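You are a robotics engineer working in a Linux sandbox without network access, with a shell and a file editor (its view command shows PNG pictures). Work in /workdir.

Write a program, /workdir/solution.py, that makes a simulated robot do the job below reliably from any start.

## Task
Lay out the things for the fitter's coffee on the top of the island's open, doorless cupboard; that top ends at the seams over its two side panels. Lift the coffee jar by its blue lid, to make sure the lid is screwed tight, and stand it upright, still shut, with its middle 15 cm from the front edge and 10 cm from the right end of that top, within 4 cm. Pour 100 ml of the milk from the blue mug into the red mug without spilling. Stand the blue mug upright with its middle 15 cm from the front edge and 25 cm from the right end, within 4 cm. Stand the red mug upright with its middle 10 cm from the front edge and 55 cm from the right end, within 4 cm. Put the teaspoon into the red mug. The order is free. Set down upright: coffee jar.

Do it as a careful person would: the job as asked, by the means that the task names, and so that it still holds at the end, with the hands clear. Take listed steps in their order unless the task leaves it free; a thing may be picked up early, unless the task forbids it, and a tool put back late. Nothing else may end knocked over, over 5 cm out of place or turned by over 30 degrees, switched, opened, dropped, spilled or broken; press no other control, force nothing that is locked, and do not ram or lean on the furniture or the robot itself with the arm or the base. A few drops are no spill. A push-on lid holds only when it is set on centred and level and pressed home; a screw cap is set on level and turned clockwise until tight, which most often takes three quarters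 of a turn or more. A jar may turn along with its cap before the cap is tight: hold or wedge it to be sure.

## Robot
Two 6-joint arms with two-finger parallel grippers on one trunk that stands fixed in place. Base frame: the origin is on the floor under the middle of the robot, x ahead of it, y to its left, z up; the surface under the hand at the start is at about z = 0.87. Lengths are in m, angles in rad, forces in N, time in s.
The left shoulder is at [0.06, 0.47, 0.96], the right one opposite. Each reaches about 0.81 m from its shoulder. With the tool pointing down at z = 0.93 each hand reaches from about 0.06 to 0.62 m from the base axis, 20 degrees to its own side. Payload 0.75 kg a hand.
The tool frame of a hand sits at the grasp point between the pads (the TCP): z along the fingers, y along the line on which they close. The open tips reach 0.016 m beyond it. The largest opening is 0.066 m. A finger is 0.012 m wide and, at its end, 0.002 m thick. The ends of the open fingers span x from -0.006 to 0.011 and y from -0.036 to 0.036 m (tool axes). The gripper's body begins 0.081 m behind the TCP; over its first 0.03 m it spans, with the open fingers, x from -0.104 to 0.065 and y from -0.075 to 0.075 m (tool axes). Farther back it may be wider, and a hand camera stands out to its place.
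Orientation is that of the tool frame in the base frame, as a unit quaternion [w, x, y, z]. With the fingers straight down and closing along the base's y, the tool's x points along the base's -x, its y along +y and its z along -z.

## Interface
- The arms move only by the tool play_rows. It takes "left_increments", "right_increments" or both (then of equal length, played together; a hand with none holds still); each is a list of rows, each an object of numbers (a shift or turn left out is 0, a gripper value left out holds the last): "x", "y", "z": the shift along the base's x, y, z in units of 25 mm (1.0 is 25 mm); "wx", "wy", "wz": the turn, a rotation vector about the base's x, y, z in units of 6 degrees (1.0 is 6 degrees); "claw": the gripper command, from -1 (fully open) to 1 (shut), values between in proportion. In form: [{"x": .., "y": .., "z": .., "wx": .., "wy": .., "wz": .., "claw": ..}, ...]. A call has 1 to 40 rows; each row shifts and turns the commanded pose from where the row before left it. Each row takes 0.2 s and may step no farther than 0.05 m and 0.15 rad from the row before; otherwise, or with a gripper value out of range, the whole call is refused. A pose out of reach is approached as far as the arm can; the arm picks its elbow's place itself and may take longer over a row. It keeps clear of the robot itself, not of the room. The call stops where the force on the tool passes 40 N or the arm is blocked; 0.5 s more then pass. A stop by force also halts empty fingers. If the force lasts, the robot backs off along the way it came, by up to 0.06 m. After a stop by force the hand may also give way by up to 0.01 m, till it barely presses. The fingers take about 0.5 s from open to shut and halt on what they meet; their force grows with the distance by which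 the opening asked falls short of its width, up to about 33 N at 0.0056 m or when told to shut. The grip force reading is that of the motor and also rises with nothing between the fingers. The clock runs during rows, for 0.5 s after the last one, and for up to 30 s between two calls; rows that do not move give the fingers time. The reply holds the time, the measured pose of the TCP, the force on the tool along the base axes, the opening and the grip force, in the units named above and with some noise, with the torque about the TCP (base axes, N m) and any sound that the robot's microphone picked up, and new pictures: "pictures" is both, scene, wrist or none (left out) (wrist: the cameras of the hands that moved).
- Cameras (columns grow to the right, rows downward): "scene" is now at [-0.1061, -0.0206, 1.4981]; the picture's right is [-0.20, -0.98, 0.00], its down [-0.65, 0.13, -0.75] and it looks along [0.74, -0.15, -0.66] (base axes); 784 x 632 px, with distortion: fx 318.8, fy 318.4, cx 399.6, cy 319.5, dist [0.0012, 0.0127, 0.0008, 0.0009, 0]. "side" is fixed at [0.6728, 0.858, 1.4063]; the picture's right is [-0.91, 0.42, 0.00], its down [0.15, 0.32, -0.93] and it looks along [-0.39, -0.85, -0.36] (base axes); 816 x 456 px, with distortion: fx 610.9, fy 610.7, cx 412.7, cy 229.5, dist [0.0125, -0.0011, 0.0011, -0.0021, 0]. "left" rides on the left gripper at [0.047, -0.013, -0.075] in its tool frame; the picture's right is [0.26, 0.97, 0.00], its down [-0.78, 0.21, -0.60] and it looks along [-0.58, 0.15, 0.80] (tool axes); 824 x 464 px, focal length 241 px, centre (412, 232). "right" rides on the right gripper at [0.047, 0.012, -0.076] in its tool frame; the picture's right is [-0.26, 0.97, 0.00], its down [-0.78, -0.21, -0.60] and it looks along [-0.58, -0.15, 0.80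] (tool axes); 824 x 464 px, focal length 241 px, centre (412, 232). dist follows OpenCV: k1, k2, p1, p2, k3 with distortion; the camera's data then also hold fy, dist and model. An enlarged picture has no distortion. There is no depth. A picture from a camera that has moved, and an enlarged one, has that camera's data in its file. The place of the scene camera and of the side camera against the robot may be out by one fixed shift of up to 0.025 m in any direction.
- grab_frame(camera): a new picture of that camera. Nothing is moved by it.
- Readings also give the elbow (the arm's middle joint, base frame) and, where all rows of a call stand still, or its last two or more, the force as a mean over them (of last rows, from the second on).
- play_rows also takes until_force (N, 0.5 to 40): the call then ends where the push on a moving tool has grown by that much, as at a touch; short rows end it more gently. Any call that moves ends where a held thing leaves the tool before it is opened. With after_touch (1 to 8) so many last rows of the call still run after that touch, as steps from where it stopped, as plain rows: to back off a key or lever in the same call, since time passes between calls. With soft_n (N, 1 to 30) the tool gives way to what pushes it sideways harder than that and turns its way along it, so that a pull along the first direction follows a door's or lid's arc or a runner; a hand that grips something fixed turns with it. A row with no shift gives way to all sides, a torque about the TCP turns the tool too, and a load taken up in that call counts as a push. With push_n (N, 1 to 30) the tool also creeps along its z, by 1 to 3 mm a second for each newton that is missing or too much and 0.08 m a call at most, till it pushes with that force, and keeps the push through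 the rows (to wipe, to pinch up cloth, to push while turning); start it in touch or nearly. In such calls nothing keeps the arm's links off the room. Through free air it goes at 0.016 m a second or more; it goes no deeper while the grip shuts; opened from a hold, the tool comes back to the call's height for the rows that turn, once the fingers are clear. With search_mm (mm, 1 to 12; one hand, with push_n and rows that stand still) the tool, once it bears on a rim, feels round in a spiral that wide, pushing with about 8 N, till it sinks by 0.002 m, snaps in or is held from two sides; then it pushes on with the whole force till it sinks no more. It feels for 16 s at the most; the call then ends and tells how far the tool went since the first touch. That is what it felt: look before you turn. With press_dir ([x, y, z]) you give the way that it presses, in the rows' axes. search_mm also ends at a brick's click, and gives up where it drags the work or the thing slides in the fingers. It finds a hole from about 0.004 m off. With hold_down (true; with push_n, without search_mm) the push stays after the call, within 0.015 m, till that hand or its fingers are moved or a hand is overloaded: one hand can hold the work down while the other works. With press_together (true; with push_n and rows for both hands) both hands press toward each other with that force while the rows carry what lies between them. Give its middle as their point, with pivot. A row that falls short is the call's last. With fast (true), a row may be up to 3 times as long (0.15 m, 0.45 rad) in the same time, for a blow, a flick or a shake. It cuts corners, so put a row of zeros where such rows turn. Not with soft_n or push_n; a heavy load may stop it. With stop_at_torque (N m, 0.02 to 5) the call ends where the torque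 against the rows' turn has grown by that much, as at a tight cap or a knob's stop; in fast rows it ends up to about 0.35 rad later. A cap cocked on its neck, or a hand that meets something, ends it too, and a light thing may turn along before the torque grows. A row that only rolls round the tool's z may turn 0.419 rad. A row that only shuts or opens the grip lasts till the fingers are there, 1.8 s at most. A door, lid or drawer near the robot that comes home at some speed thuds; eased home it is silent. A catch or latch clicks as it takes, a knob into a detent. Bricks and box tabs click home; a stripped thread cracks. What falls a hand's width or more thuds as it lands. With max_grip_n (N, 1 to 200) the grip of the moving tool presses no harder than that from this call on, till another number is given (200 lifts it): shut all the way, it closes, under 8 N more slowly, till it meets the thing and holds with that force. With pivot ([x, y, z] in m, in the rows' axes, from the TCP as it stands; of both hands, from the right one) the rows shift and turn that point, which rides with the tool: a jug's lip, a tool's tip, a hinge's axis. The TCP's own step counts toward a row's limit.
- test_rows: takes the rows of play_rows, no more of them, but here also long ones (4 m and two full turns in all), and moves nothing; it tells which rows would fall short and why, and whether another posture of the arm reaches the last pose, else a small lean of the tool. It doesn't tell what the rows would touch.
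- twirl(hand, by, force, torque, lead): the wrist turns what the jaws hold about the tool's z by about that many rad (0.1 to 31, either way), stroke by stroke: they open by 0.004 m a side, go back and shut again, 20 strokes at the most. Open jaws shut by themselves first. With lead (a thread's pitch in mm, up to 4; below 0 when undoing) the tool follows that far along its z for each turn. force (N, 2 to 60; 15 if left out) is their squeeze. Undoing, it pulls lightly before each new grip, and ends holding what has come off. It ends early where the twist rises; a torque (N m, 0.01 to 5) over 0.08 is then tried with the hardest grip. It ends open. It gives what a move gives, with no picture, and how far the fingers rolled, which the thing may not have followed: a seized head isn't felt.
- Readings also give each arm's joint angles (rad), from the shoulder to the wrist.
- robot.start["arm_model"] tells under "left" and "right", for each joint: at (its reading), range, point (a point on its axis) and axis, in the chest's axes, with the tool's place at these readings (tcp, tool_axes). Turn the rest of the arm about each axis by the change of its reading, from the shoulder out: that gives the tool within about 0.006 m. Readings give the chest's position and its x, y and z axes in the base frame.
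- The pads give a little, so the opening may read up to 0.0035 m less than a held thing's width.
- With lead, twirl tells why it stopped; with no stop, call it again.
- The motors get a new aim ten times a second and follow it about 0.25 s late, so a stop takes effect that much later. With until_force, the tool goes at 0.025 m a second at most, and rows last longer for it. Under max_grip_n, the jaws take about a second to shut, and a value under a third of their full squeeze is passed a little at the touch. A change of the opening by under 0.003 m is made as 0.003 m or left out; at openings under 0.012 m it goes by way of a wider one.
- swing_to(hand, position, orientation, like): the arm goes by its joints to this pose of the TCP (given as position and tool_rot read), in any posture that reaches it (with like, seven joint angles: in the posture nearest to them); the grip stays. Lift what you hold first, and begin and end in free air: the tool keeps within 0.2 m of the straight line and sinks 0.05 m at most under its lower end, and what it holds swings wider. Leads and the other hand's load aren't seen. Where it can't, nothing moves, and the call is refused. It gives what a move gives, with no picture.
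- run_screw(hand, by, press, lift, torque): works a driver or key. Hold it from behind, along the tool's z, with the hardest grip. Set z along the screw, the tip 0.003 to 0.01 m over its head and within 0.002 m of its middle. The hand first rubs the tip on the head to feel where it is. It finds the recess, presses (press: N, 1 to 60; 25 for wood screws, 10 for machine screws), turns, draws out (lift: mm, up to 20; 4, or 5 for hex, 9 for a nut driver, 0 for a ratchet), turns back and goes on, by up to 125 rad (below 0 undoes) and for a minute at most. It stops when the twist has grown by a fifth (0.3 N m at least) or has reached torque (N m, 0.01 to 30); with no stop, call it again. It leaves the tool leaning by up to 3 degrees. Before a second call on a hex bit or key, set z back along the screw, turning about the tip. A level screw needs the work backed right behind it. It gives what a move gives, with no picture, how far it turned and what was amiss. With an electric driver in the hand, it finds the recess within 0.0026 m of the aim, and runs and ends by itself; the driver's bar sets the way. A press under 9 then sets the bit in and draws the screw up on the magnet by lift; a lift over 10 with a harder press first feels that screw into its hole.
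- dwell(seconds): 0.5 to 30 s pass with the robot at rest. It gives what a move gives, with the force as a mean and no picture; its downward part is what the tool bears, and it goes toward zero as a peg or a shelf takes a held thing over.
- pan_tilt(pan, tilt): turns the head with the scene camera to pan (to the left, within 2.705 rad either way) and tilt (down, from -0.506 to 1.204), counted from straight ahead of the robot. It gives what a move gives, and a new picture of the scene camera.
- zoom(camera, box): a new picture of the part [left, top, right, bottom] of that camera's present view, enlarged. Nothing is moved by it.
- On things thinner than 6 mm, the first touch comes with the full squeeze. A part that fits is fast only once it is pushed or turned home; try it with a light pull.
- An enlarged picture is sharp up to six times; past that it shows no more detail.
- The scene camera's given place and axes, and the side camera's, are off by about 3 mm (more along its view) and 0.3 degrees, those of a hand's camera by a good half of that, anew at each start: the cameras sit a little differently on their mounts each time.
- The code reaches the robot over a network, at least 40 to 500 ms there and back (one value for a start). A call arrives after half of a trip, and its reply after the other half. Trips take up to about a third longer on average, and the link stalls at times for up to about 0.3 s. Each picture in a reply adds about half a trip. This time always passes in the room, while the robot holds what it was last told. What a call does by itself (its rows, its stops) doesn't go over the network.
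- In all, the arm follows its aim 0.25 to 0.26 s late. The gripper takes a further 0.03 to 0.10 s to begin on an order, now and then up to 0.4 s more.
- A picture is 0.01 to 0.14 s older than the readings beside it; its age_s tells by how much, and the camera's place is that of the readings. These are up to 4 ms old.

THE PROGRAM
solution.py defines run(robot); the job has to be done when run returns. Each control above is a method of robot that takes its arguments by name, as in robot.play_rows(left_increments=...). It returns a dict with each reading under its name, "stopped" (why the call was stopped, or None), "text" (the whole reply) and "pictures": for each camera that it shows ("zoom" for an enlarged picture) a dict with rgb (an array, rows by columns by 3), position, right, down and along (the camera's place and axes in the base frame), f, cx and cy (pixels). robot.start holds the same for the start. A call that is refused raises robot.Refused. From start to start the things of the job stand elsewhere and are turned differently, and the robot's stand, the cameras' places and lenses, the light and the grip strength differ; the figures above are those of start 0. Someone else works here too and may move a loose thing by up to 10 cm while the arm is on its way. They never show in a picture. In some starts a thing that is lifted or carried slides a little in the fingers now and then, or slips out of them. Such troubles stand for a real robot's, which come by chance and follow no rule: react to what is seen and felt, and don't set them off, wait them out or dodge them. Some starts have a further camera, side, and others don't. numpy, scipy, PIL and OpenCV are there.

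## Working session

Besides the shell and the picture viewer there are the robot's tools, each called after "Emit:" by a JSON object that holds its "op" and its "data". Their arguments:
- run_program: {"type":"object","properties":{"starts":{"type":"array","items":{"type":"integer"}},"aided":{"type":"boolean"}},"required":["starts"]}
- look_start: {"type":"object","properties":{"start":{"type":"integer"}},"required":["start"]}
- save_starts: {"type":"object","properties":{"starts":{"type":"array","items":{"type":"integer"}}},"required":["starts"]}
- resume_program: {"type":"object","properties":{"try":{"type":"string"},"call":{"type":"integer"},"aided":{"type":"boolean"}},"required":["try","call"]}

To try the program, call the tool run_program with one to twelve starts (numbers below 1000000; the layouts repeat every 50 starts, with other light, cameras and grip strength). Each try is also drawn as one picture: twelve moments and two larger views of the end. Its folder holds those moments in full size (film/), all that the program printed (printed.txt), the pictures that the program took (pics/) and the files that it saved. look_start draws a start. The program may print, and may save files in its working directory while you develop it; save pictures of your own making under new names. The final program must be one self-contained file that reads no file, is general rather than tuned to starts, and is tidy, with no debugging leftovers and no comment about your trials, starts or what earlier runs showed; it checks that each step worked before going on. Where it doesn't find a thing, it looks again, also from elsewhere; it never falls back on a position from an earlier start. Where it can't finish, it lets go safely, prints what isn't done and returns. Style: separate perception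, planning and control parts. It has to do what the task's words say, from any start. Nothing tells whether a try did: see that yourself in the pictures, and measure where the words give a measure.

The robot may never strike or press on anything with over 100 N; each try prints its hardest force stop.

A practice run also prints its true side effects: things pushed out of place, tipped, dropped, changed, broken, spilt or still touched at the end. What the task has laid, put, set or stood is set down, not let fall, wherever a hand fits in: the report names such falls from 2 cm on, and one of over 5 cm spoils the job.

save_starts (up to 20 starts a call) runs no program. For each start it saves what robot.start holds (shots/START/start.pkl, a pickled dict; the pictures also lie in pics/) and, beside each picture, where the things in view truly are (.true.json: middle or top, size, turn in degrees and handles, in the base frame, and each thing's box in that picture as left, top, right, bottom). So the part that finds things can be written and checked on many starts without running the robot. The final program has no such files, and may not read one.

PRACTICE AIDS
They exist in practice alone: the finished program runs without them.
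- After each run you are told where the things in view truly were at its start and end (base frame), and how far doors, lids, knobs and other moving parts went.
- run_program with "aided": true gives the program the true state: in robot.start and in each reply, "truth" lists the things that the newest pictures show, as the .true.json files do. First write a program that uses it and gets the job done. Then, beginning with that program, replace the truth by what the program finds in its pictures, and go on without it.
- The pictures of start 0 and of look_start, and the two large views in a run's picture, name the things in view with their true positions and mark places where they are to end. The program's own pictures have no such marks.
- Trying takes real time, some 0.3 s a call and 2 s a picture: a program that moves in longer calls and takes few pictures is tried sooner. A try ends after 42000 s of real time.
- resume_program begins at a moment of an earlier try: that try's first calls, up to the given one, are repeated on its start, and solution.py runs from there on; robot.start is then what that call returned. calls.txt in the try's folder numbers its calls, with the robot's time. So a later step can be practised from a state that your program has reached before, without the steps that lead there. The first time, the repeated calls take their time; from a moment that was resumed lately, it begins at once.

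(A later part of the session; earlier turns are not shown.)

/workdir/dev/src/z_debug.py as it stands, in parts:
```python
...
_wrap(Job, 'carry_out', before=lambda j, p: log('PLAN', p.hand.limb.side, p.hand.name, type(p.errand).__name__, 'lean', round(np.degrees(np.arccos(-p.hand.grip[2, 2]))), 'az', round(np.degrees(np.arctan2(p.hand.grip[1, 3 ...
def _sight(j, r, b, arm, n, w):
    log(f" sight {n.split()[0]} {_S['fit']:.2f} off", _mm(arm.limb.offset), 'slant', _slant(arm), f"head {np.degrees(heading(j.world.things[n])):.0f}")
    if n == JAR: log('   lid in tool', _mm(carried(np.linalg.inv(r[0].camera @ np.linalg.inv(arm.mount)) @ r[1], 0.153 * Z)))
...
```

Emit:
{"op": "run_program", "data": {"starts": [9,10,12,13,14,15,16,19], "aided": true}}

```text
start 9: the program crashed; ended at 281 s after 153 calls; force stops 0; side effects: spoon is still touched; picture: runs/029_start9/film.png
truly, at the start (base frame, m): coffee jar middle [0.382, -0.239, 0.951], turned -119.0 degrees; island open cupboard top top [0.35, -0.125, 0.87], turned -90.0 degrees; mug middle [0.409, 0.108, 0.917], turned -166.0 degrees; mug middle [0.37, -0.03, 0.917], turned 45.0 degrees; teaspoon middle [0.251, -0.139, 0.877], turned -99.0 degrees; lid middle [0.382, -0.239, 1.023], turned -119.0 degrees; tool battery middle [0.486, 0.398, 0.908], turned -86.0 degrees; battery two release catch middle [0.492, 0.341, 0.908], turned to -0.0 degrees (shut 0.0, open 12.0); cordless drill middle [0.602, 0.419, 0.903], turned -86.0 degrees; cordless drill trigger middle [0.614, 0.391, 0.902], slid to -0.0 (shut 0.0, open 0.009)
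truly, at the end (base frame, m): coffee jar middle [0.359, -0.351, 0.951], turned -133.0 degrees; island open cupboard top top [0.35, -0.125, 0.87], turned -90.0 degrees; mug middle [0.365, -0.211, 0.917], turned -91.0 degrees; mug middle [0.308, 0.104, 0.917], turned 52.0 degrees; teaspoon middle [0.324, 0.104, 1.073], turned -95.0 degrees; tool battery middle [0.486, 0.398, 0.908], turned -86.0 degrees; last cleat screw middle [0.52, 0.59, 0.926], slid to 0.0 (shut 0.0, open 0.018); battery two release catch middle [0.492, 0.341, 0.908], turned to -0.0 degrees (shut 0.0, open 12.0); middle cleat screw middle [0.52, 0.71, 0.926], slid to 0.0 (shut 0.0, open 0.018); cordless drill middle [0.602, 0.419, 0.903], turned -86.0 degrees; cleat panel middle [0.56, 0.71, 0.889], turned -90.0 degrees; cordless drill trigger middle [0.614, 0.391, 0.902], slid to -0.0 (shut 0.0, open 0.009)
truly, parts that move: battery two release catch turns from 0 (shut) to 12 (open) degrees: -0 at the start, -0 to -0 on the way, -0 at the end; cordless drill trigger slides from 0 (shut) to 9 (open) mm: -0 at the start, -0 to -0 on the way, -0 at the end; last cleat screw slides from 0 (shut) to 18 (open) mm: 0 at the start, 0 to 0 on the way, 0 at the end; middle cleat screw slides from 0 (shut) to 18 (open) mm: 0 at the start, 0 to 0 on the way, 0 at the end; cordless drill chuck turns from 0 (shut) to 360 (open) degrees: -0 at the start, -0 to -0 on the way, -0 at the end
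Traceback (most recent call last):
  File "solution.py", line 2247, in run
    try: _run0(_Proxy(robot))
         ~~~~~^^^^^^^^^^^^^^^
  File "solution.py", line 2127, in run
    job.work()
    ~~~~~~~~^^
  File "solution.py", line 2115, in work
    work_on()
    ~~~~~~~^^
  File "solution.py", line 2093, in put_spoon_in
    self.attempt(SPOON, lambda world: Dip(), (RED,))
    ~~~~~~~~~~~~^^^^^^^^^^^^^^^^^^^^^^^^^^^^^^^^^^^^
  File "solution.py", line 2003, in attempt
    self.try_out(plan)
    ~~~~~~~~~~~~^^^^^^
  File "solution.py", line 2008, in try_out
    self.carry_out(plan)
    ~~~~~~~~~~~~~~^^^^^^
  File "solution.py", line 2168, in g
    r = f(self, *a, **k)
  File "solution.py", line 2030, in carry_out
    self.dip(arm, self.carry(arm, lambda world: errand).end)
    ~~~~~~~~^^^^^^^^^^^^^^^^^^^^^^^^^^^^^^^^^^^^^^^^^^^^^^^^
  File "solution.py", line 1974, in dip
    self.sight_past_spoon(arm, end)
    ~~~~~~~~~~~~~~~~~~~~~^^^^^^^^^^
  File "solution.py", line 1966, in sight_past_spoon
    self.sight(arm, RED, 0.035, 0.4)
    ~~~~~~~~~~^^^^^^^^^^^^^^^^^^^^^^
  File "solution.py", line 2169, in g
    if after: after(self, r, b, *a, **k)
              ~~~~~^^^^^^^^^^^^^^^^^^^^^
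TypeError: _sight() takes 6 positional arguments but 7 were given

start 10: the program crashed; ended at 402 s after 207 calls; force stops 0; side effects: spoon is still touched; picture: runs/029_start10/film.png
truly, at the start (base frame, m): coffee jar middle [0.465, -0.302, 0.951], turned 164.0 degrees; island open cupboard top top [0.4, -0.125, 0.87], turned -90.0 degrees; mug middle [0.412, 0.04, 0.917], turned 0.0 degrees; mug middle [0.405, -0.078, 0.917], turned -156.0 degrees; teaspoon middle [0.299, -0.278, 0.877], turned 68.0 degrees; lid middle [0.465, -0.302, 1.023], turned 164.0 degrees; tool battery middle [0.536, 0.398, 0.908], turned -86.0 degrees; battery two release catch middle [0.542, 0.341, 0.908], turned to -0.0 degrees (shut 0.0, open 12.0); last cleat screw middle [0.57, 0.59, 0.926], slid to 0.0 (shut 0.0, open 0.018)
truly, at the end (base frame, m): coffee jar middle [0.41, -0.355, 0.951], turned 163.0 degrees; island open cupboard top top [0.4, -0.125, 0.87], turned -90.0 degrees; mug middle [0.419, -0.209, 0.917], turned -43.0 degrees; mug middle [0.356, 0.09, 0.917], turned -148.0 degrees; teaspoon middle [0.393, 0.111, 1.064], turned -90.0 degrees; battery two release catch middle [0.542, 0.341, 0.908], turned to -0.0 degrees (shut 0.0, open 12.0); tool battery middle [0.536, 0.398, 0.908], turned -86.0 degrees; last cleat screw middle [0.57, 0.59, 0.926], slid to 0.0 (shut 0.0, open 0.018); middle cleat screw middle [0.57, 0.71, 0.926], slid to 0.0 (shut 0.0, open 0.018); cordless drill trigger middle [0.664, 0.391, 0.902], slid to -0.0 (shut 0.0, open 0.009); cordless drill chuck middle [0.715, 0.326, 0.9], turned to -0.0 degrees (shut 0.0, open 360.0)
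truly, parts that move: battery two release catch turns from 0 (shut) to 12 (open) degrees: -0 at the start, -0 to -0 on the way, -0 at the end; last cleat screw slides from 0 (shut) to 18 (open) mm: 0 at the start, 0 to 0 on the way, 0 at the end; middle cleat screw slides from 0 (shut) to 18 (open) mm: 0 at the start, 0 to 0 on the way, 0 at the end; cordless drill chuck turns from 0 (shut) to 360 (open) degrees: -0 at the start, -0 to -0 on the way, -0 at the end; cordless drill trigger slides from 0 (shut) to 9 (open) mm: -0 at the start, -0 to -0 on the way, -0 at the end
Traceback (most recent call last):
  File "solution.py", line 2247, in run
    try: _run0(_Proxy(robot))
         ~~~~~^^^^^^^^^^^^^^^
  File "solution.py", line 2127, in run
    job.work()
    ~~~~~~~~^^
  File "solution.py", line 2115, in work
    work_on()
    ~~~~~~~^^
  File "solution.py", line 2093, in put_spoon_in
    self.attempt(SPOON, lambda world: Dip(), (RED,))
    ~~~~~~~~~~~~^^^^^^^^^^^^^^^^^^^^^^^^^^^^^^^^^^^^
  File "solution.py", line 2003, in attempt
    self.try_out(plan)
    ~~~~~~~~~~~~^^^^^^
  File "solution.py", line 2008, in try_out
    self.carry_out(plan)
    ~~~~~~~~~~~~~~^^^^^^
  File "solution.py", line 2168, in g
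    r = f(self, *a, **k)
  File "solution.py", line 2030, in carry_out
    self.dip(arm, self.carry(arm, lambda world: errand).end)
    ~~~~~~~~^^^^^^^^^^^^^^^^^^^^^^^^^^^^^^^^^^^^^^^^^^^^^^^^
  File "solution.py", line 1974, in dip
    self.sight_past_spoon(arm, end)
    ~~~~~~~~~~~~~~~~~~~~~^^^^^^^^^^
  File "solution.py", line 1966, in sight_past_spoon
    self.sight(arm, RED, 0.035, 0.4)
    ~~~~~~~~~~^^^^^^^^^^^^^^^^^^^^^^
  File "solution.py", line 2169, in g
    if after: after(self, r, b, *a, **k)
              ~~~~~^^^^^^^^^^^^^^^^^^^^^
TypeError: _sight() takes 6 positional arguments but 7 were given

start 12: the program crashed; ended at 299 s after 182 calls; force stops 0; side effects: spoon is still touched; picture: runs/029_start12/film.png
truly, at the start (base frame, m): coffee jar middle [0.46, -0.204, 0.951], turned -169.0 degrees; island open cupboard top top [0.4, -0.075, 0.87], turned -90.0 degrees; mug middle [0.446, 0.196, 0.917], turned 138.0 degrees; mug middle [0.441, 0.05, 0.917], turned 88.0 degrees; teaspoon middle [0.362, -0.153, 0.877], turned 112.0 degrees; lid middle [0.46, -0.204, 1.023], turned -169.0 degrees
truly, at the end (base frame, m): coffee jar middle [0.412, -0.3, 0.951], turned -168.0 degrees; island open cupboard top top [0.4, -0.075, 0.87], turned -90.0 degrees; mug middle [0.417, -0.158, 0.917], turned -47.0 degrees; mug middle [0.363, 0.157, 0.917], turned 91.0 degrees; teaspoon middle [0.4, 0.15, 1.056], turned 158.0 degrees; lid middle [0.412, -0.3, 1.023], turned -168.0 degrees; battery two release catch middle [0.542, 0.391, 0.908], turned to -0.0 degrees (shut 0.0, open 12.0); tool battery middle [0.536, 0.448, 0.908], turned -86.0 degrees; long spirit level middle [0.599, -0.511, 0.898], turned 92.0 degrees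; cordless drill chuck middle [0.715, 0.376, 0.9], turned to -0.0 degrees (shut 0.0, open 360.0); cordless drill trigger middle [0.664, 0.441, 0.902], slid to -0.0 (shut 0.0, open 0.009)
truly, parts that move: battery two release catch turns from 0 (shut) to 12 (open) degrees: -0 at the start, -0 to -0 on the way, -0 at the end; last cleat screw slides from 0 (shut) to 18 (open) mm: 0 at the start, 0 to 0 on the way, 0 at the end; cordless drill trigger slides from 0 (shut) to 9 (open) mm: -0 at the start, -0 to -0 on the way, -0 at the end; cordless drill chuck turns from 0 (shut) to 360 (open) degrees: -0 at the start, -0 to -0 on the way, -0 at the end
Traceback (most recent call last):
  File "solution.py", line 2247, in run
    try: _run0(_Proxy(robot))
         ~~~~~^^^^^^^^^^^^^^^
  File "solution.py", line 2127, in run
    job.work()
    ~~~~~~~~^^
  File "solution.py", line 2115, in work
    work_on()
    ~~~~~~~^^
  File "solution.py", line 2093, in put_spoon_in
    self.attempt(SPOON, lambda world: Dip(), (RED,))
    ~~~~~~~~~~~~^^^^^^^^^^^^^^^^^^^^^^^^^^^^^^^^^^^^
  File "solution.py", line 2003, in attempt
    self.try_out(plan)
    ~~~~~~~~~~~~^^^^^^
  File "solution.py", line 2008, in try_out
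    self.carry_out(plan)
    ~~~~~~~~~~~~~~^^^^^^
  File "solution.py", line 2168, in g
    r = f(self, *a, **k)
  File "solution.py", line 2030, in carry_out
    self.dip(arm, self.carry(arm, lambda world: errand).end)
    ~~~~~~~~^^^^^^^^^^^^^^^^^^^^^^^^^^^^^^^^^^^^^^^^^^^^^^^^
  File "solution.py", line 1974, in dip
    self.sight_past_spoon(arm, end)
    ~~~~~~~~~~~~~~~~~~~~~^^^^^^^^^^
  File "solution.py", line 1966, in sight_past_spoon
    self.sight(arm, RED, 0.035, 0.4)
    ~~~~~~~~~~^^^^^^^^^^^^^^^^^^^^^^
  File "solution.py", line 2169, in g
    if after: after(self, r, b, *a, **k)
              ~~~~~^^^^^^^^^^^^^^^^^^^^^
TypeError: _sight() takes 6 positional arguments but 7 were given

start 13: the program crashed; ended at 452 s after 255 calls; force stops 0; side effects: spoon is still touched; picture: runs/029_start13/film.png
truly, at the start (base frame, m): coffee jar middle [0.407, -0.164, 0.951], turned -162.0 degrees; island open cupboard top top [0.35, -0.125, 0.87], turned -90.0 degrees; mug middle [0.301, 0.155, 0.917], turned 170.0 degrees; mug middle [0.33, 0.024, 0.917], turned 111.0 degrees; teaspoon middle [0.266, -0.232, 0.877], turned 135.0 degrees; lid middle [0.407, -0.164, 1.023], turned -162.0 degrees; tool battery middle [0.486, 0.398, 0.908], turned -86.0 degrees; last cleat screw middle [0.52, 0.59, 0.926], slid to 0.0 (shut 0.0, open 0.018); battery two release catch middle [0.492, 0.341, 0.908], turned to -0.0 degrees (shut 0.0, open 12.0); middle cleat screw middle [0.52, 0.71, 0.926], slid to 0.0 (shut 0.0, open 0.018); cordless drill middle [0.602, 0.419, 0.903], turned -86.0 degrees; cordless drill trigger middle [0.614, 0.391, 0.902], slid to -0.0 (shut 0.0, open 0.009); cleat panel middle [0.56, 0.71, 0.889], turned -90.0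 degrees
truly, at the end (base frame, m): coffee jar middle [0.362, -0.351, 0.951], turned -176.0 degrees; island open cupboard top top [0.35, -0.125, 0.87], turned -90.0 degrees; mug middle [0.367, -0.209, 0.917], turned -58.0 degrees; mug middle [0.322, 0.052, 0.917], turned 123.0 degrees; teaspoon middle [0.352, 0.022, 1.07], turned -166.0 degrees; tool battery middle [0.486, 0.398, 0.908], turned -86.0 degrees; last cleat screw middle [0.52, 0.59, 0.926], slid to 0.0 (shut 0.0, open 0.018); battery two release catch middle [0.492, 0.341, 0.908], turned to -0.0 degrees (shut 0.0, open 12.0); lid middle [0.362, -0.351, 1.023], turned -176.0 degrees; middle cleat screw middle [0.52, 0.71, 0.926], slid to 0.0 (shut 0.0, open 0.018); cordless drill middle [0.602, 0.419, 0.903], turned -86.0 degrees
truly, parts that move: last cleat screw slides from 0 (shut) to 18 (open) mm: 0 at the start, 0 to 0 on the way, 0 at the end; battery two release catch turns from 0 (shut) to 12 (open) degrees: -0 at the start, -0 to -0 on the way, -0 at the end; middle cleat screw slides from 0 (shut) to 18 (open) mm: 0 at the start, 0 to 0 on the way, 0 at the end; cordless drill trigger slides from 0 (shut) to 9 (open) mm: -0 at the start, -0 to -0 on the way, -0 at the end; cordless drill chuck turns from 0 (shut) to 360 (open) degrees: -0 at the start, -0 to -0 on the way, -0 at the end
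While pouring the milk: something was moved.
While pouring the milk: there is no clear way for the blue mug.
Traceback (most recent call last):
  File "solution.py", line 2247, in run
    try: _run0(_Proxy(robot))
         ~~~~~^^^^^^^^^^^^^^^
  File "solution.py", line 2127, in run
    job.work()
    ~~~~~~~~^^
  File "solution.py", line 2115, in work
    work_on()
    ~~~~~~~^^
  File "solution.py", line 2093, in put_spoon_in
    self.attempt(SPOON, lambda world: Dip(), (RED,))
    ~~~~~~~~~~~~^^^^^^^^^^^^^^^^^^^^^^^^^^^^^^^^^^^^
  File "solution.py", line 2003, in attempt
    self.try_out(plan)
    ~~~~~~~~~~~~^^^^^^
  File "solution.py", line 2008, in try_out
    self.carry_out(plan)
    ~~~~~~~~~~~~~~^^^^^^
  File "solution.py", line 2168, in g
    r = f(self, *a, **k)
  File "solution.py", line 2030, in carry_out
    self.dip(arm, self.carry(arm, lambda world: errand).end)
    ~~~~~~~~^^^^^^^^^^^^^^^^^^^^^^^^^^^^^^^^^^^^^^^^^^^^^^^^
  File "solution.py", line 1974, in dip
    self.sight_past_spoon(arm, end)
    ~~~~~~~~~~~~~~~~~~~~~^^^^^^^^^^
  File "solution.py", line 1966, in sight_past_spoon
    self.sight(arm, RED, 0.035, 0.4)
    ~~~~~~~~~~^^^^^^^^^^^^^^^^^^^^^^
  File "solution.py", line 2169, in g
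    if after: after(self, r, b, *a, **k)
              ~~~~~^^^^^^^^^^^^^^^^^^^^^
TypeError: _sight() takes 6 positional arguments but 7 were given

start 14: the program crashed; ended at 389 s after 238 calls; force stops 0; side effects: spoon is still touched; picture: runs/029_start14/film.png
truly, at the start (base frame, m): coffee jar middle [0.503, -0.152, 0.951], turned 169.0 degrees; island open cupboard top top [0.4, -0.025, 0.87], turned -90.0 degrees; mug middle [0.411, 0.238, 0.917], turned 53.0 degrees; mug middle [0.449, 0.085, 0.917], turned 14.0 degrees; teaspoon middle [0.338, -0.08, 0.877], turned -72.0 degrees; lid middle [0.503, -0.152, 1.023], turned 169.0 degrees
truly, at the end (base frame, m): coffee jar middle [0.417, -0.257, 0.951], turned -169.0 degrees; island open cupboard top top [0.4, -0.025, 0.87], turned -90.0 degrees; mug middle [0.42, -0.116, 0.917], turned -47.0 degrees; mug middle [0.365, 0.205, 0.917], turned 93.0 degrees; teaspoon middle [0.389, 0.167, 1.066], turned 84.0 degrees; lid middle [0.417, -0.257, 1.023], turned -169.0 degrees; battery two release catch middle [0.542, 0.441, 0.908], turned to -0.0 degrees (shut 0.0, open 12.0); tool battery middle [0.536, 0.498, 0.908], turned -86.0 degrees; long spirit level middle [0.599, -0.462, 0.898], turned 92.0 degrees
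truly, parts that move: battery two release catch turns from 0 (shut) to 12 (open) degrees: -0 at the start, -0 to -0 on the way, -0 at the end; last cleat screw slides from 0 (shut) to 18 (open) mm: 0 at the start, 0 to 0 on the way, 0 at the end; cordless drill trigger slides from 0 (shut) to 9 (open) mm: -0 at the start, -0 to -0 on the way, -0 at the end; cordless drill chuck turns from 0 (shut) to 360 (open) degrees: -0 at the start, -0 to -0 on the way, -0 at the end
While lifting the jar and standing it in its place: the coffee jar slipped out of the fingers.
While standing the red mug in its place: something was moved.
Traceback (most recent call last):
  File "solution.py", line 2247, in run
    try: _run0(_Proxy(robot))
         ~~~~~^^^^^^^^^^^^^^^
  File "solution.py", line 2127, in run
    job.work()
    ~~~~~~~~^^
  File "solution.py", line 2115, in work
    work_on()
    ~~~~~~~^^
  File "solution.py", line 2093, in put_spoon_in
    self.attempt(SPOON, lambda world: Dip(), (RED,))
    ~~~~~~~~~~~~^^^^^^^^^^^^^^^^^^^^^^^^^^^^^^^^^^^^
  File "solution.py", line 2003, in attempt
    self.try_out(plan)
    ~~~~~~~~~~~~^^^^^^
  File "solution.py", line 2008, in try_out
    self.carry_out(plan)
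    ~~~~~~~~~~~~~~^^^^^^
  File "solution.py", line 2168, in g
    r = f(self, *a, **k)
  File "solution.py", line 2030, in carry_out
    self.dip(arm, self.carry(arm, lambda world: errand).end)
    ~~~~~~~~^^^^^^^^^^^^^^^^^^^^^^^^^^^^^^^^^^^^^^^^^^^^^^^^
  File "solution.py", line 1974, in dip
    self.sight_past_spoon(arm, end)
    ~~~~~~~~~~~~~~~~~~~~~^^^^^^^^^^
  File "solution.py", line 1966, in sight_past_spoon
    self.sight(arm, RED, 0.035, 0.4)
    ~~~~~~~~~~^^^^^^^^^^^^^^^^^^^^^^
  File "solution.py", line 2169, in g
    if after: after(self, r, b, *a, **k)
              ~~~~~^^^^^^^^^^^^^^^^^^^^^
TypeError: _sight() takes 6 positional arguments but 7 were given

start 15: the program crashed; ended at 301 s after 188 calls; force stops 0; side effects: spoon is still touched; picture: runs/029_start15/film.png
truly, at the start (base frame, m): coffee jar middle [0.438, -0.148, 0.951], turned 30.0 degrees; island open cupboard top top [0.4, -0.025, 0.87], turned -90.0 degrees; mug middle [0.449, 0.2, 0.917], turned -48.0 degrees; mug middle [0.428, 0.037, 0.917], turned 156.0 degrees; teaspoon middle [0.304, -0.118, 0.877], turned -83.0 degrees; lid middle [0.438, -0.148, 1.023], turned 30.0 degrees
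truly, at the end (base frame, m): coffee jar middle [0.407, -0.25, 0.951], turned 12.0 degrees; island open cupboard top top [0.4, -0.025, 0.87], turned -90.0 degrees; mug middle [0.407, -0.111, 0.917], turned -106.0 degrees; mug middle [0.356, 0.205, 0.917], turned 150.0 degrees; teaspoon middle [0.396, 0.213, 1.063], turned 166.0 degrees; lid middle [0.407, -0.25, 1.023], turned 12.0 degrees; tool battery middle [0.536, 0.498, 0.908], turned -86.0 degrees; long spirit level middle [0.599, -0.461, 0.898], turned 92.0 degrees; cordless drill chuck middle [0.715, 0.426, 0.9], turned to -0.0 degrees (shut 0.0, open 360.0); cordless drill trigger middle [0.664, 0.491, 0.902], slid to -0.0 (shut 0.0, open 0.009)
truly, parts that move: battery two release catch turns from 0 (shut) to 12 (open) degrees: -0 at the start, -0 to -0 on the way, -0 at the end; last cleat screw slides from 0 (shut) to 18 (open) mm: 0 at the start, 0 to 0 on the way, 0 at the end; cordless drill chuck turns from 0 (shut) to 360 (open) degrees: -0 at the start, -0 to -0 on the way, -0 at the end; cordless drill trigger slides from 0 (shut) to 9 (open) mm: -0 at the start, -0 to -0 on the way, -0 at the end
Traceback (most recent call last):
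  File "solution.py", line 2247, in run
    try: _run0(_Proxy(robot))
         ~~~~~^^^^^^^^^^^^^^^
  File "solution.py", line 2127, in run
    job.work()
    ~~~~~~~~^^
  File "solution.py", line 2115, in work
    work_on()
    ~~~~~~~^^
  File "solution.py", line 2093, in put_spoon_in
    self.attempt(SPOON, lambda world: Dip(), (RED,))
    ~~~~~~~~~~~~^^^^^^^^^^^^^^^^^^^^^^^^^^^^^^^^^^^^
  File "solution.py", line 2003, in attempt
    self.try_out(plan)
    ~~~~~~~~~~~~^^^^^^
  File "solution.py", line 2008, in try_out
    self.carry_out(plan)
    ~~~~~~~~~~~~~~^^^^^^
  File "solution.py", line 2168, in g
    r = f(self, *a, **k)
  File "solution.py", line 2030, in carry_out
    self.dip(arm, self.carry(arm, lambda world: errand).end)
    ~~~~~~~~^^^^^^^^^^^^^^^^^^^^^^^^^^^^^^^^^^^^^^^^^^^^^^^^
  File "solution.py", line 1974, in dip
    self.sight_past_spoon(arm, end)
    ~~~~~~~~~~~~~~~~~~~~~^^^^^^^^^^
  File "solution.py", line 1966, in sight_past_spoon
    self.sight(arm, RED, 0.035, 0.4)
    ~~~~~~~~~~^^^^^^^^^^^^^^^^^^^^^^
  File "solution.py", line 2169, in g
    if after: after(self, r, b, *a, **k)
              ~~~~~^^^^^^^^^^^^^^^^^^^^^
TypeError: _sight() takes 6 positional arguments but 7 were given

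start 16: the program crashed; ended at 462 s after 253 calls; force stops 0; side effects: spoon is still touched; picture: runs/029_start16/film.png
truly, at the start (base frame, m): coffee jar middle [0.495, -0.243, 0.951], turned -133.0 degrees; island open cupboard top top [0.4, -0.125, 0.87], turned -90.0 degrees; mug middle [0.402, 0.09, 0.917], turned 180.0 degrees; mug middle [0.46, -0.083, 0.917], turned 165.0 degrees; teaspoon middle [0.308, -0.201, 0.877], turned 122.0 degrees; lid middle [0.495, -0.243, 1.023], turned -133.0 degrees; tool battery middle [0.536, 0.398, 0.908], turned -86.0 degrees; battery two release catch middle [0.542, 0.341, 0.908], turned to -0.0 degrees (shut 0.0, open 12.0); middle cleat screw middle [0.57, 0.71, 0.926], slid to 0.0 (shut 0.0, open 0.018)
truly, at the end (base frame, m): coffee jar middle [0.409, -0.351, 0.951], turned -149.0 degrees; island open cupboard top top [0.4, -0.125, 0.87], turned -90.0 degrees; mug middle [0.414, -0.211, 0.917], turned -83.0 degrees; mug middle [0.355, 0.109, 0.917], turned 138.0 degrees; teaspoon middle [0.386, 0.108, 1.068], turned -102.0 degrees; battery two release catch middle [0.542, 0.341, 0.908], turned to -0.0 degrees (shut 0.0, open 12.0); tool battery middle [0.536, 0.398, 0.908], turned -86.0 degrees; last cleat screw middle [0.57, 0.59, 0.926], slid to 0.0 (shut 0.0, open 0.018); middle cleat screw middle [0.57, 0.71, 0.926], slid to 0.0 (shut 0.0, open 0.018)
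truly, parts that move: battery two release catch turns from 0 (shut) to 12 (open) degrees: -0 at the start, -0 to -0 on the way, -0 at the end; middle cleat screw slides from 0 (shut) to 18 (open) mm: 0 at the start, 0 to 0 on the way, 0 at the end; last cleat screw slides from 0 (shut) to 18 (open) mm: 0 at the start, 0 to 0 on the way, 0 at the end; cordless drill chuck turns from 0 (shut) to 360 (open) degrees: -0 at the start, -0 to -0 on the way, -0 at the end; cordless drill trigger slides from 0 (shut) to 9 (open) mm: -0 at the start, -0 to -0 on the way, -0 at the end
Traceback (most recent call last):
  File "solution.py", line 2247, in run
    try: _run0(_Proxy(robot))
         ~~~~~^^^^^^^^^^^^^^^
  File "solution.py", line 2127, in run
    job.work()
    ~~~~~~~~^^
  File "solution.py", line 2115, in work
    work_on()
    ~~~~~~~^^
  File "solution.py", line 2093, in put_spoon_in
    self.attempt(SPOON, lambda world: Dip(), (RED,))
    ~~~~~~~~~~~~^^^^^^^^^^^^^^^^^^^^^^^^^^^^^^^^^^^^
  File "solution.py", line 2003, in attempt
    self.try_out(plan)
    ~~~~~~~~~~~~^^^^^^
  File "solution.py", line 2008, in try_out
    self.carry_out(plan)
    ~~~~~~~~~~~~~~^^^^^^
  File "solution.py", line 2168, in g
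    r = f(self, *a, **k)
  File "solution.py", line 2030, in carry_out
    self.dip(arm, self.carry(arm, lambda world: errand).end)
    ~~~~~~~~^^^^^^^^^^^^^^^^^^^^^^^^^^^^^^^^^^^^^^^^^^^^^^^^
  File "solution.py", line 1974, in dip
    self.sight_past_spoon(arm, end)
    ~~~~~~~~~~~~~~~~~~~~~^^^^^^^^^^
  File "solution.py", line 1966, in sight_past_spoon
    self.sight(arm, RED, 0.035, 0.4)
    ~~~~~~~~~~^^^^^^^^^^^^^^^^^^^^^^
  File "solution.py", line 2169, in g
    if after: after(self, r, b, *a, **k)
              ~~~~~^^^^^^^^^^^^^^^^^^^^^
TypeError: _sight() takes 6 positional arguments but 7 were given

start 19: the program crashed; ended at 422 s after 206 calls; force stops 0; side effects: spoon is still touched; picture: runs/029_start19/film.png
truly, at the start (base frame, m): coffee jar middle [0.5, -0.255, 0.951], turned -109.0 degrees; island open cupboard top top [0.4, -0.125, 0.87], turned -90.0 degrees; mug middle [0.374, 0.101, 0.917], turned 0.0 degrees; mug middle [0.388, -0.014, 0.917], turned -173.0 degrees; teaspoon middle [0.314, -0.099, 0.877], turned 180.0 degrees; lid middle [0.5, -0.255, 1.023], turned -109.0 degrees; tool battery middle [0.536, 0.398, 0.908], turned -86.0 degrees; battery two release catch middle [0.542, 0.341, 0.908], turned to -0.0 degrees (shut 0.0, open 12.0)
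truly, at the end (base frame, m): coffee jar middle [0.407, -0.354, 0.951], turned -129.0 degrees; island open cupboard top top [0.4, -0.125, 0.87], turned -90.0 degrees; mug middle [0.42, -0.206, 0.917], turned -40.0 degrees; mug middle [0.36, 0.088, 0.917], turned -173.0 degrees; teaspoon middle [0.396, 0.115, 1.065], turned -83.0 degrees; battery two release catch middle [0.542, 0.341, 0.908], turned to -0.0 degrees (shut 0.0, open 12.0); tool battery middle [0.536, 0.398, 0.908], turned -86.0 degrees; cordless drill trigger middle [0.664, 0.391, 0.902], slid to -0.0 (shut 0.0, open 0.009); cordless drill chuck middle [0.715, 0.326, 0.9], turned to -0.0 degrees (shut 0.0, open 360.0)
truly, parts that move: battery two release catch turns from 0 (shut) to 12 (open) degrees: -0 at the start, -0 to -0 on the way, -0 at the end; cordless drill trigger slides from 0 (shut) to 9 (open) mm: -0 at the start, -0 to -0 on the way, -0 at the end; cordless drill chuck turns from 0 (shut) to 360 (open) degrees: -0 at the start, -0 to -0 on the way, -0 at the end
Traceback (most recent call last):
  File "solution.py", line 2247, in run
    try: _run0(_Proxy(robot))
         ~~~~~^^^^^^^^^^^^^^^
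  File "solution.py", line 2127, in run
    job.work()
    ~~~~~~~~^^
  File "solution.py", line 2115, in work
    work_on()
    ~~~~~~~^^
  File "solution.py", line 2093, in put_spoon_in
    self.attempt(SPOON, lambda world: Dip(), (RED,))
    ~~~~~~~~~~~~^^^^^^^^^^^^^^^^^^^^^^^^^^^^^^^^^^^^
  File "solution.py", line 2003, in attempt
    self.try_out(plan)
    ~~~~~~~~~~~~^^^^^^
  File "solution.py", line 2008, in try_out
    self.carry_out(plan)
    ~~~~~~~~~~~~~~^^^^^^
  File "solution.py", line 2168, in g
    r = f(self, *a, **k)
  File "solution.py", line 2030, in carry_out
    self.dip(arm, self.carry(arm, lambda world: errand).end)
    ~~~~~~~~^^^^^^^^^^^^^^^^^^^^^^^^^^^^^^^^^^^^^^^^^^^^^^^^
  File "solution.py", line 1974, in dip
    self.sight_past_spoon(arm, end)
    ~~~~~~~~~~~~~~~~~~~~~^^^^^^^^^^
  File "solution.py", line 1966, in sight_past_spoon
    self.sight(arm, RED, 0.035, 0.4)
    ~~~~~~~~~~^^^^^^^^^^^^^^^^^^^^^^
  File "solution.py", line 2169, in g
    if after: after(self, r, b, *a, **k)
              ~~~~~^^^^^^^^^^^^^^^^^^^^^
TypeError: _sight() takes 6 positional arguments but 7 were given
```

```bash
cd /workdir && sed -i 's/def _sight(j, r, b, arm, n, w):/def _sight(j, r, b, arm, n, *a):/' dev/src/z_debug.py && for s in 9 10 12 13 14 15 16 19; do echo == $s; grep -E "PLAN|GAUGE|FULL|HELD|MOVED|PRINT|standing |force|STOPPED" runs/029_start$s/log.txt | cut -c1-120 | sed -E 's/([0-9]\.[0-9])[0-9]+/\1/g'; done
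```

```text
== 9
[5 t7] PLAN right coffee jar Put lean 9 az 180 end [150. 100.]
[41 t60] PLAN left red mug Put lean 20 az 127 end [ 83.2 541.9]
[70 t117] GAUGE all 161.6 blue 161.6 red 0.0
[71 t117] PLAN left blue mug Pour lean 0 az -70 end 70.0
[90 t154]  FULL want 72.8 read 73.4 seen 73.0 q 0.8 d [ 2.6  1.  -1.7] [72, 0]
[112 t206] GAUGE all 161.6 blue 61.1 red 100.4
[113 t206] PLAN right blue mug Put lean 0 az -80 end [150.1 259.5]
[136 t248] PLAN right teaspoon Dip lean 15 az 180 end [90. 74.]
== 10
[5 t7] PLAN right coffee jar Put lean 9 az -75 end [150. 100.]
[37 t58] PLAN left blue mug Put lean 0 az 125 end [211. 590.]
[62 t104] PLAN left red mug Put lean 35 az -132 end [108.2 554.8]
[86 t155] PLAN right teaspoon Put lean 0 az 180 end [109. 390.]
[116 t218] GAUGE all 135.3 blue 135.3 red 0.0
[117 t218] PLAN left blue mug Pour lean 0 az 125 end 70.0
[144 t264]  FULL want 78.7 read 79.3 seen 79.9 q 0.6 d [-1.  -0.7  1.7] [79, 0]
[165 t321] GAUGE all 135.3 blue 32.4 red 102.8
[166 t321] PLAN right blue mug Put lean 0 az -125 end [143.3 256.7]
[188 t365] PLAN right teaspoon Dip lean 0 az 180 end [90. 74.]
== 12
[5 t10] PLAN right coffee jar Put lean 9 az 15 end [150. 100.]
[41 t54] PLAN left red mug Put lean 10 az 87 end [100.  540.5]
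[46 t66]    force left [ 21. -27.   8.] elbow 0.7
[63 t91] PLAN right teaspoon Put lean 0 az 180 end [ 58. 250.]
[97 t152] GAUGE all 147.7 blue 147.7 red 0.0
[98 t152] PLAN left blue mug Pour lean 0 az 125 end 70.0
[117 t183]  FULL want 75.8 read 76.2 seen 75.7 q 0.1 d [-2.4 14.2 -2.8] [78, 0]
[138 t229] GAUGE all 147.7 blue 40.3 red 107.4
[139 t229] PLAN right blue mug Put lean 10 az -93 end [143.3 256.7]
[164 t268] PLAN left teaspoon Dip lean 30 az 180 end [330.  74.]
== 13
[5 t7] PLAN right coffee jar Put lean 9 az -60 end [150. 100.]
[43 t59] PLAN left blue mug Put lean 0 az -110 end [211. 590.]
[67 t98] PLAN left red mug Put lean 0 az 55 end [104.7 541.8]
[90 t139] PLAN right teaspoon Put lean 0 az 180 end [126. 390.]
[124 t202] GAUGE all 139.6 blue 139.6 red 0.0
[125 t202] PLAN left blue mug Pour lean 0 az 95 end 70.0
[127 t210] MOVED coffee[150  97]0 blue[216 593]160 red[116 463]130 teaspoon[123 389]-160
[127 t210] PRINT While pouring the milk: something was moved.
[129 t217] PLAN left blue mug Pour lean 0 az -70 end 70.0
[148 t255]  FULL want 77.7 read 77.8 seen 78.1 q 0.8 d [-7.7 -3.7  2.4] [79, 0]
[149 t258] PRINT While pouring the milk: there is no clear way for the blue mug.
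[155 t271]    force left [ 12. -30.  15.] elbow 0.6
[171 t311] GAUGE all 139.6 blue 37.0 red 102.5
[176 t320] PLAN right blue mug Put lean 0 az -95 end [145.3 258.2]
[192 t346] MOVED coffee[150  97]0 red[123 491]125 teaspoon[122 389]-159
[206 t367] PLAN right teaspoon Put lean 30 az 180 end [109. 370.]
[236 t421] PLAN right teaspoon Dip lean 15 az 180 end [15. 74.]
== 14
[5 t11] PLAN right coffee jar Put lean 20 az -165 end [150. 100.]
[26 t38] STOPPED stopped in row 7 (right hand): the held thing left the tool; the commanded pose  [[0.2, 0.5, 1.1], 
[26 t38] PRINT While lifting the jar and standing it in its place: the coffee jar slipped out of the fingers.
[31 t47] PLAN right coffee jar Put lean 20 az -165 end [150. 100.]
[68 t90] PLAN left blue mug Put lean 0 az 125 end [228. 590.]
[91 t125] PLAN left red mug Put lean 0 az 125 end [102.5 540.8]
[93 t132] MOVED red[140 385]10 teaspoon[ 75 272]-71 coffee[158  95]-0 blue[229 593]60
[93 t132] PRINT While standing the red mug in its place: something was moved.
[95 t139] PLAN left red mug Put lean 0 az 100 end [100.  540.5]
[117 t177] PLAN left teaspoon Put lean 15 az 180 end [177. 390.]
[151 t234] GAUGE all 161.6 blue 161.6 red 0.0
[152 t234] PLAN left blue mug Pour lean 0 az 95 end 70.0
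[171 t266]  FULL want 72.8 read 73.6 seen 73.6 q 0.6 d [-5.4 -3.8  3.6] [74, 0]
[192 t314] GAUGE all 161.6 blue 61.6 red 100.0
[193 t314] PLAN right blue mug Put lean 0 az -125 end [143.3 256.7]
[216 t355] PLAN left teaspoon Dip lean 15 az 180 end [270.  74.]
== 15
[5 t11] PLAN right coffee jar Put lean 9 az 75 end [150. 100.]
[41 t56] PLAN left blue mug Put lean 0 az -70 end [211. 590.]
[67 t95] PLAN left red mug Put lean 10 az -72 end [108.2 545.2]
[100 t150] GAUGE all 132.0 blue 132.0 red 0.0
[101 t150] PLAN left blue mug Pour lean 0 az -55 end 70.0
[123 t184]  FULL want 79.6 read 80.1 seen 80.6 q 0.6 d [ 2.  -0.7  3. ] [80, 0]
[145 t232] GAUGE all 132.0 blue 30.1 red 101.8
[146 t232] PLAN right blue mug Put lean 10 az 81 end [150.  259.5]
[172 t273] PLAN left teaspoon Dip lean 30 az 180 end [345.  74.]
== 16
[5 t7] PLAN right coffee jar Put lean 9 az 75 end [150. 100.]
[41 t57] PLAN right red mug Put lean 10 az 117 end [ 58. 470.]
[66 t106] PLAN left blue mug Put lean 10 az -63 end [228. 530.]
[90 t149] PLAN left red mug Put lean 0 az -95 end [106.7 543.3]
[113 t188] PLAN right teaspoon Put lean 0 az 180 end [109. 390.]
[148 t254] GAUGE all 153.4 blue 153.4 red 0.0
[149 t254] PLAN left blue mug Put lean 20 az -172 end [211. 590.]
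[173 t294] PLAN left blue mug Pour lean 0 az -100 end 70.0
[192 t332]  FULL want 74.5 read 74.7 seen 73.9 q 0.7 d [12.8  5.9 -5.9] [72, 0]
[213 t385] GAUGE all 153.4 blue 57.3 red 96.1
[214 t385] PLAN right blue mug Put lean 0 az 80 end [150.  259.5]
[236 t426] PLAN right teaspoon Dip lean 15 az 180 end [90. 81.]
== 19
[5 t8] PLAN right coffee jar Put lean 9 az 30 end [150. 100.]
[41 t67] PLAN left blue mug Put lean 0 az 125 end [211. 590.]
[64 t113] PLAN left red mug Put lean 20 az -103 end [109.5 549.9]
[85 t158] PLAN right teaspoon Put lean 0 az 180 end [126. 390.]
[119 t230] GAUGE all 149.6 blue 149.6 red 0.0
[120 t230] PLAN left blue mug Pour lean 0 az 125 end 70.0
[140 t272]  FULL want 75.4 read 75.8 seen 76.3 q 0.6 d [ 5.  -0.8  5.2] [76, 0]
[161 t332] GAUGE all 149.6 blue 45.3 red 104.2
[162 t332] PLAN right blue mug Put lean 0 az -110 end [143.3 256.8]
[186 t381] PLAN right teaspoon Dip lean 0 az 180 end [90. 74.]
```

```bash
cd /workdir && sed -n '/^\[129 /,/^\[236 /p' runs/029_start13/log.txt | cut -c1-170 | sed -E 's/([0-9]\.[0-9])[0-9]+/\1/g'
```

```text
[129 t217] survey coffee[150  97]0 blue[216 593]160 red[116 463]130 teaspoon[122 389]-159
[129 t217] PLAN left blue mug Pour lean 0 az -70 end 70.0
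[132 t225]  sight blue 0.9 off [ 9.3 -2.4  1.4] slant [-2.6 -0.5  0. ] head 160
[134 t229]  sight blue 0.9 off [ 9.9 -3.4  2.4] slant [-2.7 -0.5  0. ] head 160
[137 t234]  shut w 5.2 shift [ 0.5 -0.2  0.2]
[139 t235]  hold 0.8 w 5.2 moved [-0.5 -0.3  1.9] [ 1.3  0.3 -0. ]
[139 t235]   path z [ 31  81 115 118 122 126 129 132 135 139 144 150 160] tilt [ 1  1  0  4  8 13 17 22 27 31 36 40 45]
[141 t244]  hold 0.6 w 5.2 moved [ 0.3 -0.1 -1.4] [ 0.3 -1.7 -0. ]
[143 t244]  locate True 0.6 off [17.1 -0.6  4.9] slant [-4.1 -1.6  1.3] tilt 40.2
[145 t248]   move left [  1.2  -1.6 -10.7] [-0.3 -1.1  0.4]
[146 t248]  locate True 0.6 off [17.2  0.   2.6] slant [-3.7 -1.7  1.3] tilt 42.7
[146 t248]   path z [115 116 119 123 128 134 137 137 137] tilt [44 49 55 61 67 73 77 77 77]
[148 t255]  FULL want 77.7 read 77.8 seen 78.1 q 0.8 d [-7.7 -3.7  2.4] [79, 0]
[148 t255]   path z [133 120 115 119] tilt [72 57 42 34]
[149 t258] PRINT While pouring the milk: there is no clear way for the blue mug.
[149 t258] RECOVER [('blue mug', True, 0.0), (None, False, 0.0)] fit 0.7
[151 t258]  locate True 0.6 off [15.8 -0.4  2.6] slant [-3.8 -1.5  1.2] tilt 34.9
[151 t258]   path z [112  96  80  65  51  37  24] tilt [33 27 22 17 12  6  1]
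[152 t268]   move left [-22.2  41.  -11.9]
[155 t271]    force left [ 12. -30.  15.] elbow 0.6
[158 t274]  touch exp 0.0 went 6.8 calls 6
[161 t278]   move left [-6.  14.9 -2.1]
[163 t286] survey coffee[150  97]0 red[123 491]125 teaspoon[122 376]-176 blue[ 69 431]-25
[166 t293]  sight blue 0.9 off [13.8 -1.4  3.1] slant [ 0.   1.5 -0. ] head -25
[167 t299]  level 16.2 plain 0.8 ml 38
[167 t299]  level 16.0 plain 1.0 ml 37
[170 t305]  sight red 0.9 off [8.1 1.  1.6] slant [-4.4  1.7 -0. ] head 125
[171 t311]  level 34.2 plain 0.7 ml 105
[171 t311]  level 35.0 plain 0.6 ml 107
[171 t311] GAUGE all 139.6 blue 37.0 red 102.5
[176 t320] survey coffee[150  97]0 red[123 491]125 teaspoon[121 375]-175 blue[ 69 431]-25
[176 t320] PLAN right blue mug Put lean 0 az -95 end [145.3 258.2]
[179 t328]  sight blue 0.9 off [14.2 -1.9  2.4] slant [-0.2  1.2 -0. ] head -25
[182 t332]  sight blue 0.9 off [14.3 -1.2  2.2] slant [ 0.   1.2 -0. ] head -30
[186 t338]   move right [-0.8 -1.9  0.6] [-0.5 -1.1 -4.1] [-0.2 -0.2 -3.3] [-1.   1.1  0.6]
[187 t340]  shut w 4.1 shift [-1.   0.7  0.4]
[189 t341]  hold 0.8 w 4.3 moved [0.8 1.5 1. ] [0.5 0.1 0. ]
[191 t346]  hold 0.8 w 4.3 moved [-0.1 -0.  -0. ] [ 0.1 -0.1 -0. ]
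[192 t346] MOVED coffee[150  97]0 red[123 491]125 teaspoon[122 389]-159
[194 t349]  hold 0.8 w 4.3 moved [ 0.  0. -0.] [-0.  0.  0.]
[196 t349]  locate False 0.3 off [14.3 -1.2  2.2] slant [ 0.   1.2 -0. ] tilt 0.1
[201 t357]  touch exp 7.8 went 9.2 calls 4
[206 t367] survey coffee[149  97]0 red[120 488]125 teaspoon[122 388]-159 blue[144 255]-55
[206 t367] PLAN right teaspoon Put lean 30 az 180 end [109. 370.]
[210 t380]  sight teaspoon 0.8 off [18.  -3.5  2.2] slant [ 0.   1.2 -0. ] head -160
[214 t387]  sight teaspoon 0.8 off [16.3 -4.1  2.2] slant [ 0.   1.2 -0. ] head -161
[220 t395]  touch exp 15.1 went 15.3 calls 4
[224 t399]  shut w 5.8 shift [-0.4  0.   0.2]
[225 t401]  hold 0.8 w 5.8 moved [0. 0. 0.] [0. 0. 0.]
[226 t403]  hold 0.8 w 5.8 moved [0. 0. 0.] [0. 0. 0.]
[227 t403]  locate False 0.6 off [14.3 -1.2  2.2] slant [ 0.   1.2 -0. ] tilt 0.6
[231 t408]  touch exp 8.9 went 7.5 calls 3
[236 t421] survey coffee[149  97]0 red[120 488]125 blue[144 255]-55 teaspoon[109 371]-179
```

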